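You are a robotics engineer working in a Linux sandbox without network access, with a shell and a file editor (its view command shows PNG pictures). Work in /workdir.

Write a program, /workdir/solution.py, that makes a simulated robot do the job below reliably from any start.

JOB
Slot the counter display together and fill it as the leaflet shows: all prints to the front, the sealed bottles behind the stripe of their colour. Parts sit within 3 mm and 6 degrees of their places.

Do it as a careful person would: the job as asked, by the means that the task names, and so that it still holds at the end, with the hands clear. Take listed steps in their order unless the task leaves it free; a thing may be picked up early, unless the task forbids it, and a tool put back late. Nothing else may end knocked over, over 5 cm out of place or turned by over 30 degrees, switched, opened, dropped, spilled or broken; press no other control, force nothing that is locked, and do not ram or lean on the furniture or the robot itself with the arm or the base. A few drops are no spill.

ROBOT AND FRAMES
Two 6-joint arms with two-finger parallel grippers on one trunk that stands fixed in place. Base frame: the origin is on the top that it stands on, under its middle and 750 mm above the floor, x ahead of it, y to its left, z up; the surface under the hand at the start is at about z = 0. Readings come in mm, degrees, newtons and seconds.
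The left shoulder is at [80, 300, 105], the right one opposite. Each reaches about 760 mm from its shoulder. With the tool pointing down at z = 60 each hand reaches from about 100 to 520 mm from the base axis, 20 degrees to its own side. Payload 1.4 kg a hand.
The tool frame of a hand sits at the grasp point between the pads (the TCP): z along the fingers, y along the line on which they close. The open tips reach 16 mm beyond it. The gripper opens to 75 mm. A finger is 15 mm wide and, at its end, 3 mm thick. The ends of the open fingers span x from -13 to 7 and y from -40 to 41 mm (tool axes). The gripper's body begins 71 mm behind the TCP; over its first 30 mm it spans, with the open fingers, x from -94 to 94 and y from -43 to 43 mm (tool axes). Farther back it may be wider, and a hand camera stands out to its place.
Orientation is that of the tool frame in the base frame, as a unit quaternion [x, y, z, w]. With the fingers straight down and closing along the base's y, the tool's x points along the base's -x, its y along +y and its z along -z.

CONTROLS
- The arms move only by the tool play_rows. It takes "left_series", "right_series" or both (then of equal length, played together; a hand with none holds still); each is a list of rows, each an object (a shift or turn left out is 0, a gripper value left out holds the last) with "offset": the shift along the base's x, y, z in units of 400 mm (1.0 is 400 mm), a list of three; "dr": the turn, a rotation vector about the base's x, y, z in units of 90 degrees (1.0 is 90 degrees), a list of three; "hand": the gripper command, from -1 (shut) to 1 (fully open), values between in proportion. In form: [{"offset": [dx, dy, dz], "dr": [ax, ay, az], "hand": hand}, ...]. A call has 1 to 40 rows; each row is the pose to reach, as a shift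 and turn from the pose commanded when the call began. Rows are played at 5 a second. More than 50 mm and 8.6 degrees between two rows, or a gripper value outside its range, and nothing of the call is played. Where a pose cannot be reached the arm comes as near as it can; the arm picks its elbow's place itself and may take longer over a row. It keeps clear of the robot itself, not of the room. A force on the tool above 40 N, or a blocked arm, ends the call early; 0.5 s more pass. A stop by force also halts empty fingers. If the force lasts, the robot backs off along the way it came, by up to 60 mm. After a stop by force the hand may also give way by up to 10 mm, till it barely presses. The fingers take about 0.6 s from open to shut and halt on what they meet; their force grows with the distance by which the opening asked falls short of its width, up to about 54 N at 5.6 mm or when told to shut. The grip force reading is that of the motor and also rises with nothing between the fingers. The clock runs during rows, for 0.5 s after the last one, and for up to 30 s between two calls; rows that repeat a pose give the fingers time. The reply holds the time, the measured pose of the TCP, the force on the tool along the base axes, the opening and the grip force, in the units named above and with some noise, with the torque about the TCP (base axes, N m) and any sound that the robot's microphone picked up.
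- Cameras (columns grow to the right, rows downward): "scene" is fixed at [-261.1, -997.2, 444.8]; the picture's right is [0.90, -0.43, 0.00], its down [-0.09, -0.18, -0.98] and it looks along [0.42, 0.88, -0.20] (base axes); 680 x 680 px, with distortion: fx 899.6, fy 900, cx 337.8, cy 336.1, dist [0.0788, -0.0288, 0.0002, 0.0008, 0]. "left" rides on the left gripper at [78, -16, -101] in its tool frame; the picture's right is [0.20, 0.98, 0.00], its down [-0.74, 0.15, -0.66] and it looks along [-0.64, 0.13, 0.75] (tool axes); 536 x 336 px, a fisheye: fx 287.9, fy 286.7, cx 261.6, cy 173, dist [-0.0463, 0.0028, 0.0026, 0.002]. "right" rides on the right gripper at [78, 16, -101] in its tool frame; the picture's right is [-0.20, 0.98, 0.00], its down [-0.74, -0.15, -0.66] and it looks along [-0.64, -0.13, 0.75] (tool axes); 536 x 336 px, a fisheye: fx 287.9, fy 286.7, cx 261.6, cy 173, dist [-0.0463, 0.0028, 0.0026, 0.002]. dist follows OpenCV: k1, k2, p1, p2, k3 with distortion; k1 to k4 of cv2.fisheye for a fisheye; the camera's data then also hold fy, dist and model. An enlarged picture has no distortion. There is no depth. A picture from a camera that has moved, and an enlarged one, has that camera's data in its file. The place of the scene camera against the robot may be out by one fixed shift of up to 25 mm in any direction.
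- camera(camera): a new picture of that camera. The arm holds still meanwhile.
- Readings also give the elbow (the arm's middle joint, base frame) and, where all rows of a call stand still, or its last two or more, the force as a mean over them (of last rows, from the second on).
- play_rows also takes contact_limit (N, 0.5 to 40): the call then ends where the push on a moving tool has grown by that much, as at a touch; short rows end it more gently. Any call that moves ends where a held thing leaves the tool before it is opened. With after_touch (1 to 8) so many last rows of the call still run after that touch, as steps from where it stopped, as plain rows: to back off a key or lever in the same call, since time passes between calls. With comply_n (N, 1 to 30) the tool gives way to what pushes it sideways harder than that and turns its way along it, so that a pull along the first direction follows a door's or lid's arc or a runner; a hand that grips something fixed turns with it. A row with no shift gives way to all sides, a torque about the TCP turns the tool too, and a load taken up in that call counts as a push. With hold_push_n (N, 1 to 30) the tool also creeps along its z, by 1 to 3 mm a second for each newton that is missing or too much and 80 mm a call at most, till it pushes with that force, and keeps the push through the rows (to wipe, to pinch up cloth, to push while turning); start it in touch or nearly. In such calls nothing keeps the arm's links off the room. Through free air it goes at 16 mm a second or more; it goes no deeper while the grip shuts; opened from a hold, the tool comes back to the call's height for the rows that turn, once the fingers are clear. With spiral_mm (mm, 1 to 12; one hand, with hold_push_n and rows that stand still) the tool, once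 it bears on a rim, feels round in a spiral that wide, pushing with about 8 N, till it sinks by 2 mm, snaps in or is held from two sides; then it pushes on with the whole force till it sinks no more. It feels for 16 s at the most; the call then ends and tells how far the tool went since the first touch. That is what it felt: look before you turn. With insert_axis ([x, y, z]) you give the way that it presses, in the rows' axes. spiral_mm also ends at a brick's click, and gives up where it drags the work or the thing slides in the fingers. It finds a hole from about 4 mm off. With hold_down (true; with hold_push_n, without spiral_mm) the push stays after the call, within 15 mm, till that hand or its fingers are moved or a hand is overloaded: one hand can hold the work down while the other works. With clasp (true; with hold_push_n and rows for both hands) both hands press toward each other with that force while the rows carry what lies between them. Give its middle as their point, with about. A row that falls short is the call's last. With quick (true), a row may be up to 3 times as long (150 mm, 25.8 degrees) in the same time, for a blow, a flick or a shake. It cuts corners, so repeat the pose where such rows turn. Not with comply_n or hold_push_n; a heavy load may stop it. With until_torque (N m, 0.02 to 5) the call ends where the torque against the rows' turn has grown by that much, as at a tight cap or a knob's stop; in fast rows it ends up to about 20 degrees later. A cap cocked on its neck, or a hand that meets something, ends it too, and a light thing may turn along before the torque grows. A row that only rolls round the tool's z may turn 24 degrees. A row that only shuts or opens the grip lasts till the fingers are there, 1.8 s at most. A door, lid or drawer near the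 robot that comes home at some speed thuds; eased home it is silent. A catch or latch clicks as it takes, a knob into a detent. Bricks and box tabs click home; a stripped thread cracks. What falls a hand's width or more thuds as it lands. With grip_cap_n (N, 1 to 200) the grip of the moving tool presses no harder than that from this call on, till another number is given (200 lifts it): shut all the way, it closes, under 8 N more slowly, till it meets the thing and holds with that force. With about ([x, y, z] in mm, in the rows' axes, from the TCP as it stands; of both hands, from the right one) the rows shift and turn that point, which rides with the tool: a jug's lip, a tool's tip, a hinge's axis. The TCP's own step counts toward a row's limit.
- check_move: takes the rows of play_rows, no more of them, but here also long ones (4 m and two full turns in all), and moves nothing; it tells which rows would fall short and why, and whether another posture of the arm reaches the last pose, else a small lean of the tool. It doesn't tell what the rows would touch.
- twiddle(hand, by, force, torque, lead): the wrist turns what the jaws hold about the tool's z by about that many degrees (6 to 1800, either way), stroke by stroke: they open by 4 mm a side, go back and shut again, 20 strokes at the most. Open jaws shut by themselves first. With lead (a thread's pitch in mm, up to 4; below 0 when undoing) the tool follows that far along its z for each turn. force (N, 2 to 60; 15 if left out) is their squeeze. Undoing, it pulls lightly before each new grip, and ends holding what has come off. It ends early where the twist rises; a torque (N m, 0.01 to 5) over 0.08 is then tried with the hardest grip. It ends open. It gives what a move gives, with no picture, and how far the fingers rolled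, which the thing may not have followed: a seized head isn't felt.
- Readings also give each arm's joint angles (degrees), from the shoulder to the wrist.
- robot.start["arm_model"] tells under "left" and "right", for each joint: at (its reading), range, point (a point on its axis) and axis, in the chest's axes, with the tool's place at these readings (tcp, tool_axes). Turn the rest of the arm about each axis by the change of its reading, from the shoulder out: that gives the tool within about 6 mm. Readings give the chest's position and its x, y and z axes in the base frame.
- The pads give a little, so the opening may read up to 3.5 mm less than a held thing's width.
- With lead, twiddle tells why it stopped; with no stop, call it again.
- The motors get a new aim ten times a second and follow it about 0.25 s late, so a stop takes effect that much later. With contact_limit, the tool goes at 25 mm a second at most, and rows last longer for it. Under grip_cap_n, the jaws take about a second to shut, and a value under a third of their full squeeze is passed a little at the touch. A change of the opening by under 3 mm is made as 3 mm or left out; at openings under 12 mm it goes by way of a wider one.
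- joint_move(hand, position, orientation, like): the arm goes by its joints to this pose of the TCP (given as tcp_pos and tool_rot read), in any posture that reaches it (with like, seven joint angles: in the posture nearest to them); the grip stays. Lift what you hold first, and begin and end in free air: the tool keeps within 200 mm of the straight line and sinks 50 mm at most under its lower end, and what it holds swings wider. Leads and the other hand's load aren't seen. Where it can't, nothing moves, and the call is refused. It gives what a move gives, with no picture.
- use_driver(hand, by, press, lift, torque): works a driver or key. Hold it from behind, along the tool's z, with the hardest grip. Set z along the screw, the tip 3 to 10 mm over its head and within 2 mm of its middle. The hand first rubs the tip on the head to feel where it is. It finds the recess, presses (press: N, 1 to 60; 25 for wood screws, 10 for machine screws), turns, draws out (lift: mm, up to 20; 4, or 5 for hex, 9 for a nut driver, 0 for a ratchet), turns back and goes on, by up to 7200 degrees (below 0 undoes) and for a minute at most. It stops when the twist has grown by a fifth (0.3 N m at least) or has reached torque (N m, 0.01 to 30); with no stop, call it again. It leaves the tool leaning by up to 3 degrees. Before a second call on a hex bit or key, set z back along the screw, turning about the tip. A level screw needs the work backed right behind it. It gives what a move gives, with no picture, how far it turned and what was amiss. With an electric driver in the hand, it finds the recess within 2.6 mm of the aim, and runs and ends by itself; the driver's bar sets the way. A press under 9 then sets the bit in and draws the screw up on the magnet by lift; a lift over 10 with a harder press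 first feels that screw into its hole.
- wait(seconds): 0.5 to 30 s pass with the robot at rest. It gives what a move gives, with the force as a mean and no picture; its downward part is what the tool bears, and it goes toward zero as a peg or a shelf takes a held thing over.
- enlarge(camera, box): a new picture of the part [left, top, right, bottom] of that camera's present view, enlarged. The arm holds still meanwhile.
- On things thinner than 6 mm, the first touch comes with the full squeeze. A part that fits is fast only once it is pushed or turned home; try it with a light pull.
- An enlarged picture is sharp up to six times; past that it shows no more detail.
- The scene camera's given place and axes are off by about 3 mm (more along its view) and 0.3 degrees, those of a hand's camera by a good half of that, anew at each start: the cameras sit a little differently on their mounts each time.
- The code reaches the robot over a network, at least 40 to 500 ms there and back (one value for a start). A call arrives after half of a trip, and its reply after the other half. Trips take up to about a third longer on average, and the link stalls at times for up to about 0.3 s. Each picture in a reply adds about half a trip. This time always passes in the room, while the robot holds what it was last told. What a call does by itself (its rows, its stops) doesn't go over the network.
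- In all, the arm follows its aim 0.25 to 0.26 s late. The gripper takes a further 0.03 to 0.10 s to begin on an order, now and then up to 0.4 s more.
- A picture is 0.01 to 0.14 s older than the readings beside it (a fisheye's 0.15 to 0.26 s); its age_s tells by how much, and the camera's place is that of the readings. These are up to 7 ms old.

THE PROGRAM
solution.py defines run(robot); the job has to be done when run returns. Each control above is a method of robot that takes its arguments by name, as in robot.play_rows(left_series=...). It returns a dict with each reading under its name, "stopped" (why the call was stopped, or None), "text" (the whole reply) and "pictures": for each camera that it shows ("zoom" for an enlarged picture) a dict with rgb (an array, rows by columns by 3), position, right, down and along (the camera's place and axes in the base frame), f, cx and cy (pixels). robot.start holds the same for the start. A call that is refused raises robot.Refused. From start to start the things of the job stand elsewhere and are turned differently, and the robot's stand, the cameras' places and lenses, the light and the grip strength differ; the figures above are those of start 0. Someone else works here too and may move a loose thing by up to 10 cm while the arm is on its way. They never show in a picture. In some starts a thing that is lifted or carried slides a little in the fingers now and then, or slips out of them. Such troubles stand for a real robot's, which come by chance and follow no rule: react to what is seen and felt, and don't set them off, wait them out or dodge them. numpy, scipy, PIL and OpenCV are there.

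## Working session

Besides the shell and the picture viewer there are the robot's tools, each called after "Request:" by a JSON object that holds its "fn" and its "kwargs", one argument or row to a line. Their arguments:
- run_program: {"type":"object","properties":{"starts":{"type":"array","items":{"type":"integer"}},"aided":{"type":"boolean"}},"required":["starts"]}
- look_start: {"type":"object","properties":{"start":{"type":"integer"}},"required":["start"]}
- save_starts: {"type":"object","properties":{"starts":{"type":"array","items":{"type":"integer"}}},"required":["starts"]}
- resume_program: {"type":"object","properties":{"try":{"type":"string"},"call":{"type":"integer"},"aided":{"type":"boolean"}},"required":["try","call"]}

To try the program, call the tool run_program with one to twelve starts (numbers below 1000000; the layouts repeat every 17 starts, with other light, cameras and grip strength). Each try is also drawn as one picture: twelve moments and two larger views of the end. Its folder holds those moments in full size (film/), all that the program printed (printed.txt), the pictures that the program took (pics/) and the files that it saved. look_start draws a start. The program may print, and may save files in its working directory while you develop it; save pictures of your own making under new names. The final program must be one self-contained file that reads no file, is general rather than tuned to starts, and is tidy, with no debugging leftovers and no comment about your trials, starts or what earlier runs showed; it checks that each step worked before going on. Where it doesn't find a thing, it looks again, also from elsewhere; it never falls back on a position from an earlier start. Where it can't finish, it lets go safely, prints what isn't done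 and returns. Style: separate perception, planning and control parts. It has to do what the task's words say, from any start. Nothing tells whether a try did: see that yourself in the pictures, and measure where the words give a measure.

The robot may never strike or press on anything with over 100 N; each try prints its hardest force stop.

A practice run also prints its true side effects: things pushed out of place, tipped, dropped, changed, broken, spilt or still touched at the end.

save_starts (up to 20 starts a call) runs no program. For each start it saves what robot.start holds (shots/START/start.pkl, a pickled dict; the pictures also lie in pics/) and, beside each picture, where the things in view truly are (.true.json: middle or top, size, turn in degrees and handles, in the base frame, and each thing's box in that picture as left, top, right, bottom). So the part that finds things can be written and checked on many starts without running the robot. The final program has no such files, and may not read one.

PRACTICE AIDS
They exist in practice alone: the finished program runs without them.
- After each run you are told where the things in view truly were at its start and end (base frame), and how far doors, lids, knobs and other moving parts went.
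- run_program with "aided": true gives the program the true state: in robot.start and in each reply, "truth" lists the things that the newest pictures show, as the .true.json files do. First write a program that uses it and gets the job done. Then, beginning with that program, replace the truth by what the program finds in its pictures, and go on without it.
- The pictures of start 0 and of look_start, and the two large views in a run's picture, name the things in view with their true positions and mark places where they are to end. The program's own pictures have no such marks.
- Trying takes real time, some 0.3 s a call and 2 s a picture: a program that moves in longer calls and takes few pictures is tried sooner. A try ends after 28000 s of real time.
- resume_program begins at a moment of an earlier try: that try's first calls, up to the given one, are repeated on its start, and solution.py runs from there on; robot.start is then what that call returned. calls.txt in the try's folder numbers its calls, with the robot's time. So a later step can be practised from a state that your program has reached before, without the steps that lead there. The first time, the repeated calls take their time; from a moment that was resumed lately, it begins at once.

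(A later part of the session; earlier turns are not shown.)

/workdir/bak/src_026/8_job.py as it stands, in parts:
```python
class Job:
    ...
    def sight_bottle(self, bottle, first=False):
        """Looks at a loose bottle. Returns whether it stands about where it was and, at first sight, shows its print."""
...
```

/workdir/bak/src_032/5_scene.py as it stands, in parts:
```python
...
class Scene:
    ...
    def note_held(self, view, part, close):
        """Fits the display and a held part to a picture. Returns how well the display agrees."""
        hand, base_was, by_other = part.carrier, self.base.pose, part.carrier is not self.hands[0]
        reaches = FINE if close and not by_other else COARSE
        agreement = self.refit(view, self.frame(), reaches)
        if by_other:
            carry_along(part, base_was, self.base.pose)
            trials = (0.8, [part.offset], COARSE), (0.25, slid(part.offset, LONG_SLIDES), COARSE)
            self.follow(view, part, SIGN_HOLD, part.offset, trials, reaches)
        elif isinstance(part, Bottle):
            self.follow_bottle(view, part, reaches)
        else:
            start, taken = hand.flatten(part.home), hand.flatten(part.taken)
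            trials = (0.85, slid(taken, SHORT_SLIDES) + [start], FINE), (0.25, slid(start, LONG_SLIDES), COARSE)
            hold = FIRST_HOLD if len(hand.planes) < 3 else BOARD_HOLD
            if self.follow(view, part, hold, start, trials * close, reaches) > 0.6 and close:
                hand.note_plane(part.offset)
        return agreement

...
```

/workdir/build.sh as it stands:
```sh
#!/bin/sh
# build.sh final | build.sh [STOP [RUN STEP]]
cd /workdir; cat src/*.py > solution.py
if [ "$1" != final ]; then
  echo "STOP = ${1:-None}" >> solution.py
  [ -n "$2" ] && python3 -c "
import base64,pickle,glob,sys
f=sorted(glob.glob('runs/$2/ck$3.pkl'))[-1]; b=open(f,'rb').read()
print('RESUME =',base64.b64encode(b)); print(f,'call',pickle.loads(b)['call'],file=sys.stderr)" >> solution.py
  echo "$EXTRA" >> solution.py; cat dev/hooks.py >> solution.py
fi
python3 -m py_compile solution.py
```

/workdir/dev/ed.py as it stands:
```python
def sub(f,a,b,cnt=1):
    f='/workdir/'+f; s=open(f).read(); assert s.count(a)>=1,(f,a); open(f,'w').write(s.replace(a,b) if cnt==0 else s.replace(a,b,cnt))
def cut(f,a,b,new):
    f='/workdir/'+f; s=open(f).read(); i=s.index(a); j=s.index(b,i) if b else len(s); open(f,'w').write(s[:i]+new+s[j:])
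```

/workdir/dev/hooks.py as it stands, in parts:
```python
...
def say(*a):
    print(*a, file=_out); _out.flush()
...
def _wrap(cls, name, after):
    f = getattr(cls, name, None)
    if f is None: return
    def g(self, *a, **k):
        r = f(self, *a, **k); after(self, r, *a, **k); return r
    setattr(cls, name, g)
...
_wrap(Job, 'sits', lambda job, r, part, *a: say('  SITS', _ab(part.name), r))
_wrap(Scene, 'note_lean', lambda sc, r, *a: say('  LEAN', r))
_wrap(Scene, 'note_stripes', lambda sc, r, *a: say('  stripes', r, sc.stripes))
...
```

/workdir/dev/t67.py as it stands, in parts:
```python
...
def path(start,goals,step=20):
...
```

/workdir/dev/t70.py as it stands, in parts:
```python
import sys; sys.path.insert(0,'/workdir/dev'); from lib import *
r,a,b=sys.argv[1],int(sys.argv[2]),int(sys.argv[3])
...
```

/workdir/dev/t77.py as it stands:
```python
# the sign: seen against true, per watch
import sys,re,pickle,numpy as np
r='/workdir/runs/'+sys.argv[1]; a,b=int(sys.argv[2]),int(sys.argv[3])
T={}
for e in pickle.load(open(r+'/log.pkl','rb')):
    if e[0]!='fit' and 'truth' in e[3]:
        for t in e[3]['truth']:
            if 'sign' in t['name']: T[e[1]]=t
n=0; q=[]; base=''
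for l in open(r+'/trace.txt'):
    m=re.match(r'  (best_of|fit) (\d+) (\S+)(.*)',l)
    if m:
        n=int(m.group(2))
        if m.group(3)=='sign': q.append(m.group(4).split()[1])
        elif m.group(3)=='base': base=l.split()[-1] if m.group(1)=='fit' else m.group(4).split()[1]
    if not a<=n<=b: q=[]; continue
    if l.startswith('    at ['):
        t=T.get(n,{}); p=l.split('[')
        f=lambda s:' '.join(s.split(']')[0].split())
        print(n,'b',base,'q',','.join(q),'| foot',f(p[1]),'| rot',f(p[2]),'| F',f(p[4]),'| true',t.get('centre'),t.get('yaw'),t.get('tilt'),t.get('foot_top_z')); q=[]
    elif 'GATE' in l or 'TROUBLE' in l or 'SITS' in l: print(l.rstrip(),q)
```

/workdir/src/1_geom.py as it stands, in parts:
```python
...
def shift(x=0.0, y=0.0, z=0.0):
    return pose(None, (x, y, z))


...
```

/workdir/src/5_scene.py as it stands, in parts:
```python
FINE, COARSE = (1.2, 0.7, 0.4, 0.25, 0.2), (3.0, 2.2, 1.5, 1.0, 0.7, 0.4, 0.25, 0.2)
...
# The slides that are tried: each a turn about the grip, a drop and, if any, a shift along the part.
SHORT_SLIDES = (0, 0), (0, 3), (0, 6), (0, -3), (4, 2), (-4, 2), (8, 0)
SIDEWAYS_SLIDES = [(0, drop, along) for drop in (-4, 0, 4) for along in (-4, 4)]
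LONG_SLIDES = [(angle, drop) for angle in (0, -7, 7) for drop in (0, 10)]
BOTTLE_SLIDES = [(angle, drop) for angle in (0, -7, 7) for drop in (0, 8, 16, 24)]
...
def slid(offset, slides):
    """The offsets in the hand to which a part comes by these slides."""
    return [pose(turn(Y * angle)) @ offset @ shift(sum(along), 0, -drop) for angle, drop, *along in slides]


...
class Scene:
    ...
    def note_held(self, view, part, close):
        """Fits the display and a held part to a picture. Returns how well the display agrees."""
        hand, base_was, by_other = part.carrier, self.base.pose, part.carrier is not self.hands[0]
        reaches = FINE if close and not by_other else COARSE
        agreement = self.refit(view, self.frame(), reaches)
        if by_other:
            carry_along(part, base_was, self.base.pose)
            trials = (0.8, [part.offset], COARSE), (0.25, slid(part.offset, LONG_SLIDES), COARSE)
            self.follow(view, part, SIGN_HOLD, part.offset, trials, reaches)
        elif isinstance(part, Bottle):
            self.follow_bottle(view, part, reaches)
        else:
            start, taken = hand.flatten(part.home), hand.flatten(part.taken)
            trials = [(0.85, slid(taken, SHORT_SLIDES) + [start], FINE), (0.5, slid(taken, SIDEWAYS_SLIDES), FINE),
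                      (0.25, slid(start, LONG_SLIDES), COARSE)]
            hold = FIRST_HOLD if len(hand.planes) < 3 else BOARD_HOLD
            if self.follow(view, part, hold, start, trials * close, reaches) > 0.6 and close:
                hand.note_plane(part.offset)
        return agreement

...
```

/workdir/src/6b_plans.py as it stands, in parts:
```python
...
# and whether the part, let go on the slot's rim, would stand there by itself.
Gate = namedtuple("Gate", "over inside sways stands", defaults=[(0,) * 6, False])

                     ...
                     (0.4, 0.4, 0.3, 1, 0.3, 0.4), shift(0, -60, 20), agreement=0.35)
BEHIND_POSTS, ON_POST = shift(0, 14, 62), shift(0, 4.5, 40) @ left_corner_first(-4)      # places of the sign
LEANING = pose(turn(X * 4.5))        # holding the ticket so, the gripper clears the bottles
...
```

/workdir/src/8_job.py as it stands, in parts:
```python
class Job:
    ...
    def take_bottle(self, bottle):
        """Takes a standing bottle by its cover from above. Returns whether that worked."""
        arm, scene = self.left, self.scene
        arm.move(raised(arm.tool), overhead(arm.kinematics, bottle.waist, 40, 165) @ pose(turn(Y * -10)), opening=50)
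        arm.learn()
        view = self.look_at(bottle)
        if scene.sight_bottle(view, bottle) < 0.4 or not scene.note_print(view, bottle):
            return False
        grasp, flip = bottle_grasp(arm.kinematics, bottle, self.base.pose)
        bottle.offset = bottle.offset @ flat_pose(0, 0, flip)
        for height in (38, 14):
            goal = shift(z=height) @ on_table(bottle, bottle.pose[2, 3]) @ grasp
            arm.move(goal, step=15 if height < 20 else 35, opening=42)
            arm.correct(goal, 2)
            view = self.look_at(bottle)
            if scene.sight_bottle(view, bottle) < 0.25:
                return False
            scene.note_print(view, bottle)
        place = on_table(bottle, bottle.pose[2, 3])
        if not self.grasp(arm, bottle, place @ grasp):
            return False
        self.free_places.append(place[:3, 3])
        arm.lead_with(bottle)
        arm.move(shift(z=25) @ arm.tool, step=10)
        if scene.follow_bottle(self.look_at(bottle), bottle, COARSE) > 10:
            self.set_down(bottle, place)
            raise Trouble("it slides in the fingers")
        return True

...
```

```bash
cd /workdir; python3 - <<'EOF'
import sys; sys.path.insert(0,'/workdir/dev')
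from ed import sub
sub('src/8_job.py','scene.sight_bottle(view, bottle) < 0.4 or','scene.sight_bottle(view, bottle) < 0.3 or')
sub('dev/hooks.py',"_wrap(Scene, 'note_lean'","_wrap(Job, 'feel_post', lambda job, r, arm, sign: say('  FELT', sign.seat[:3, 3]))\n_wrap(Scene, 'note_lean'")
EOF
sed -n '/def feel_post/,/def right_ticket/p' src/8_job.py; cp -r src bak/src_033; ./build.sh None 032_start88 13
```

```text
    def feel_post(self, arm, sign):
        """Sets the sign's corner on a post: that shows how far the camera misjudges its distance.

        The sign's seat is moved by as much along the line of sight.
        """
        self.watch(arm, sign, close=False)
        for place in (BEHIND_POSTS, shift(z=11) @ ON_POST):
            self.hover(arm, sign, place, 2.5)
        arm.move(self.tool_for(arm, sign, shift(z=-8) @ ON_POST), step=2.5)
        self.watch(arm, sign)
        error = self.miss(sign, ON_POST)[0, 2]
        if abs(error) > 10:
            raise Trouble("it is not where it seems to be")
        eye = apply(inverse(self.base.pose @ sign.seat), self.left.camera[:3, 3])
        sight = apply(self.place_of(sign), sign.foot[0]) - eye
        sign.seat = sign.seat @ shift(*sight * error / sight[2])

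    def fit_sign(self):
        """The right hand brings the sign, and the left one watches: first from afar, then from behind the display."""
        arm, sign, plan = self.right, self.boards["sign"], PLANS["sign"]
        if arm.load is None:
            raise Stuck("it is no longer in the hand")
        afar, *way_round = (on_table(self.base) @ station for station in SIGN_STATIONS)
        self.left.move(raised(self.left.tool), afar, opening=2)
        if self.scene.refit(self.left.look(), self.scene.frame(), COARSE) < 0.2:
            raise Moved(self.base)
        waiting, start = arm.tool, shift(12, 0, 20) @ self.tool_for(arm, sign, BEHIND_POSTS)
        beside = shift(0, -200, 5) @ start
        arm.move(beside, start, step=25)
        arm.correct(start, 2, 2)
        try:
            self.scene.find_sign(self.left.look())
            self.left.move(*way_round)
            self.feel_post(arm, sign)
            self.put_in(arm, sign, plan)
        except Trouble:
            arm.move(raised(arm.tool, start[2, 3]), start, beside, waiting, step=15)
            raise
        arm.move(shift(30, -330, 30) @ arm.tool, step=25)
        self.left.move(*(on_table(self.base) @ station for station in WAY_TO_FRONT))

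    def right_ticket(self):
runs/032_start88/ck13.pkl call 425
```

Request:
{"fn": "resume_program", "kwargs": {
  "try": "032_start88",
  "call": 425,
  "aided": true
}}

```text
start 88: the program ran to its end; ended at 869 s after 97 calls; force stops 0; side effects: none; picture: runs/033_start88/film.png
truly, at the start (base frame, mm): price ticket middle [234.0, 40.0, 24.0], turned -90.0 degrees; short divider middle [266.0, 40.0, 33.0], turned -90.0 degrees; short divider middle [300.0, 40.0, 33.0], turned -90.0 degrees; long divider middle [335.0, 40.0, 33.0], turned -90.0 degrees; striped front board middle [369.0, 40.0, 34.0], turned -90.0 degrees; sloped side board middle [403.0, 40.0, 51.0], turned -90.0 degrees; sloped side board middle [437.0, 40.0, 51.0], turned -90.0 degrees; tall sign board middle [474.0, 40.0, 101.0], turned -90.0 degrees; sealed lemon spray middle [367.0, 481.0, 64.0], turned -2.0 degrees; sealed mint spray middle [235.0, 486.0, 64.0], turned 48.0 degrees; sealed rose spray middle [299.0, 418.0, 64.0], turned 98.0 degrees; sealed lemon spray middle [422.0, 325.0, 60.0], turned 22.0 degrees; sealed mint spray middle [365.0, 415.0, 64.0], turned -162.0 degrees; sealed rose spray middle [301.0, 484.0, 64.0], turned -112.0 degrees; dust cap middle [395.0, -248.0, 112.0], turned 40.0 degrees; black spray button middle [395.0, -248.0, 113.0], slid to -0.0 (shut 0.0, open 6.0)
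truly, at the end (base frame, mm): price ticket middle [223.0, 240.0, 28.0], turned -90.0 degrees; short divider middle [293.0, 217.0, 37.0], turned 0.0 degrees; short divider middle [293.0, 262.0, 37.0], turned 0.0 degrees; long divider middle [293.0, 240.0, 37.0], turned -90.0 degrees; striped front board middle [248.0, 240.0, 38.0], turned -90.0 degrees; sloped side board middle [294.0, 308.0, 55.0], turned 0.0 degrees; sloped side board middle [293.0, 172.0, 55.0], turned 0.0 degrees; tall sign board middle [339.0, 240.0, 105.0], turned -90.0 degrees; sealed lemon spray middle [271.0, 285.0, 80.0], turned -1.0 degrees; sealed mint spray middle [270.0, 239.0, 80.0], turned -1.0 degrees; sealed rose spray middle [272.0, 193.0, 80.0], turned 0.0 degrees; sealed lemon spray middle [316.0, 285.0, 80.0], turned -1.0 degrees; sealed mint spray middle [314.0, 239.0, 80.0], turned 180.0 degrees; sealed rose spray middle [316.0, 194.0, 80.0], turned -180.0 degrees; dust cap middle [395.0, -248.0, 112.0], turned 40.0 degrees; black spray button middle [395.0, -248.0, 113.0], slid to -0.0 (shut 0.0, open 6.0)
truly, parts that move: black spray button slides from 0 (shut) to 6 (open) mm: -0 at the start, -0 to -0 on the way, -0 at the end
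The display is put together and filled.
```

```bash
cd /workdir; sed -i "s/elif 'GATE' in l or/elif 'FELT' in l or 'GATE' in l or/" dev/t77.py; python3 dev/t77.py 033_start88 425 500 | cut -c1-190
```

```text
433 b 0.50 q 0.69,0.30,0.45 | foot 1.4 17.5 63.1 1.3 19.3 69.2 | rot -1.5 -2.7 0.8 | F 3.1 2.6 0. | true [360.0, 244.0, 175.0] -89.0 2 [81.0, 269.0]
436 b 0.49 q 0.74,0.75 | foot 0.6 12.3 64.7 0.6 12.9 64.7 | rot -0. 0. 0.3 | F -3.1 -2.8 -3.7 | true [352.0, 241.0, 173.0] -90.0 2 [79.0, 267.0]
438 b 0.52 q 0.68,0.67 | foot -4.6 5.3 50.9 -5.3 6. 63.6 | rot -1. -5.7 0.2 | F -4. -5.4 -3.9 | true [346.0, 255.0, 165.0] -90.0 5 [68.0, 263.0]
440 b 0.49 q 0.62,0.62 | foot -6.2 8. 34.5 -6.7 7.5 46.7 | rot -0.7 -5.4 -0.2 | F 4.3 4.6 2. | true [347.0, 256.0, 148.0] -90.0 5 [51.0, 246.0]
  FELT [43.9 -2.5  6.5] []
441 b 0.50 q 0.53,0.55 | foot -9.2 9.6 43.8 -9.8 8.6 56.2 | rot -0.6 -5.5 -0.4 | F 4.3 4.6 2. | true [347.0, 256.0, 148.0] -90.0 5 [51.0, 246.0]
445 b 0.52 q 0.65,0.65 | foot 1.7 1.3 45.6 0.9 1.9 59.5 | rot -1.2 -6.2 0.2 | F -2.7 -1.7 -3.6 | true [340.0, 246.0, 153.0] -90.0 5 [55.0, 251.0]
449 b 0.53 q 0.63,0.64 | foot 2.8 0.9 45.6 2.1 1.1 58.9 | rot -1. -5.9 0. | F -1. -0.1 -1.7 | true [340.0, 245.0, 153.0] -90.0 5 [55.0, 251.0]
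453 b 0.53 q 0.66,0.67 | foot 4.4 -0.6 42. 3.6 -0.4 56.1 | rot -1.2 -6.3 0. | F -0.2 -1.9 -2. | true [338.0, 244.0, 150.0] -90.0 6 [52.0, 248.0]
457 b 0.53 q 0.66,0.66 | foot 3. -0.1 43. 2.3 -0.2 56.6 | rot -1.2 -6. -0.1 | F 3.4 2.6 0.6 | true [339.0, 245.0, 150.0] -90.0 5 [52.0, 249.0]
459 b 0.51 q 0.67,0.68 | foot 0.5 0.7 26.9 -0.2 1. 39.7 | rot -1. -5.7 0.1 | F 4.6 5.1 1.8 | true [339.0, 247.0, 135.0] -90.0 5 [37.0, 232.0]
  GATE sign 42 calls 14 []
463 b 0.52 q 0.64,0.64 | foot 0.7 0.5 30. -0. 0.6 43.8 | rot -1.1 -6.1 -0. | F -5.5 -5.5 -2.4 | true [339.0, 248.0, 139.0] -90.0 5 [41.0, 237.0]
465 b 0.46 q 0.70,0.71 | foot -0.5 0.6 25.6 -0.5 0.4 25.8 | rot 0.1 -0.1 -0.1 | F 3.5 4.9 0.5 | true [337.0, 238.0, 127.0] -90.0 1 [34.0, 221.0]
  GATE sign 34 calls 6 []
467 b 0.44 q 0.68,0.68 | foot -1.8 1.3 3.2 -1.8 0.9 2.9 | rot 0.1 0.1 -0.1 | F 1.1 1.4 4.6 | true [338.0, 239.0, 105.0] -90.0 1 [12.0, 199.0]
469 b 0.45 q 0.67,0.68 | foot -2.4 1.6 3.2 -2.4 1.6 2.5 | rot 0.3 0.3 -0. | F 2.1 1.3 5.1 | true [338.0, 239.0, 105.0] -90.0 1 [12.0, 199.0]
471 b 0.44 q 0.67,0.68 | foot -2.9 2. 2.9 -3. 1.9 2. | rot 0.4 0.4 -0. | F 1.6 0.2 5.8 | true [338.0, 239.0, 105.0] -90.0 1 [12.0, 199.0]
  SITS sign True ['0.53']
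491 b 0.52 q 0.53 | foot -3.9 -2.7 21.7 -3.9 -2.8 21.4 | rot 3.7 0.3 -0.2 | F -2.5 -1. 0.8 | true [339.0, 240.0, 105.0] -90.0 0 [12.0, 197.0]
493 b 0.62 q  | foot -2.8 -5.2 21.4 -2.8 -5.2 22.1 | rot 4.7 -0.8 -0. | F 3.5 0.5 1.9 | true [339.0, 240.0, 105.0] -90.0 0 [12.0, 197.0]
495 b 0.62 q  | foot -0.9 -5. 19.3 -0.9 -5.3 19.6 | rot 4.6 -0.3 -0.2 | F -1.4 2.8 -1.6 | true [339.0, 240.0, 105.0] -90.0 0 [12.0, 197.0]
498 b 0.61 q  | foot -1. -0.9 11.1 -1. -0.6 11. | rot 4.2 0.1 0.3 | F -0.3 1.4 -1.1 | true [339.0, 240.0, 105.0] -90.0 0 [12.0, 197.0]
500 b 0.63 q  | foot -0.2 -0.9 11.3 -0.2 -0.8 11.2 | rot 4.3 0. 0. | F 1.3 0.5 0.4 | true [339.0, 240.0, 105.0] -90.0 0 [12.0, 197.0]
```

```bash
cd /workdir; cat > /tmp/e4.py <<'EOF'
import sys; sys.path.insert(0,'/workdir/dev')
from ed import sub
P='src/6b_plans.py'; J='src/8_job.py'; S='src/5_scene.py'
sub(S,'''SHORT_SLIDES = (0, 0), (0, 3), (0, 6), (0, -3), (4, 2), (-4, 2), (8, 0)
SIDEWAYS_SLIDES = [(0, drop, along) for drop in (-4, 0, 4) for along in (-4, 4)]
''','''SHORT_SLIDES = [(0, 0), (0, 3), (0, 6), (0, -3), (4, 2), (-4, 2), (8, 0)]
SHORT_SLIDES += [(0, drop, along) for drop in (-4, 0, 4) for along in (-4, 4)]
''')
sub(S,'''            trials = [(0.85, slid(taken, SHORT_SLIDES) + [start], FINE), (0.5, slid(taken, SIDEWAYS_SLIDES), FINE),
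                      (0.25, slid(start, LONG_SLIDES), COARSE)]
''','''            trials = (0.85, slid(taken, SHORT_SLIDES) + [start], FINE), (0.25, slid(start, LONG_SLIDES), COARSE)
''')
sub(P,'shift(0, 4.5, 40) @','shift(0, 4.5, 39) @')
sub(J,'shift(z=11) @ ON_POST','shift(z=12) @ ON_POST')
sub(J,'shift(z=-8) @ ON_POST','shift(z=-7) @ ON_POST')
sub(P,'defaults=[(0,) * 6, False]','defaults=[(0, 0, 0, -2.5, 2.5, 0), False]')
EOF
python3 /tmp/e4.py; awk 'length>120{print FILENAME": "FNR}' src/*.py; ./build.sh None; rm -rf bak/src_033; cp -r src bak/src_034
```

```text
(no output)
```

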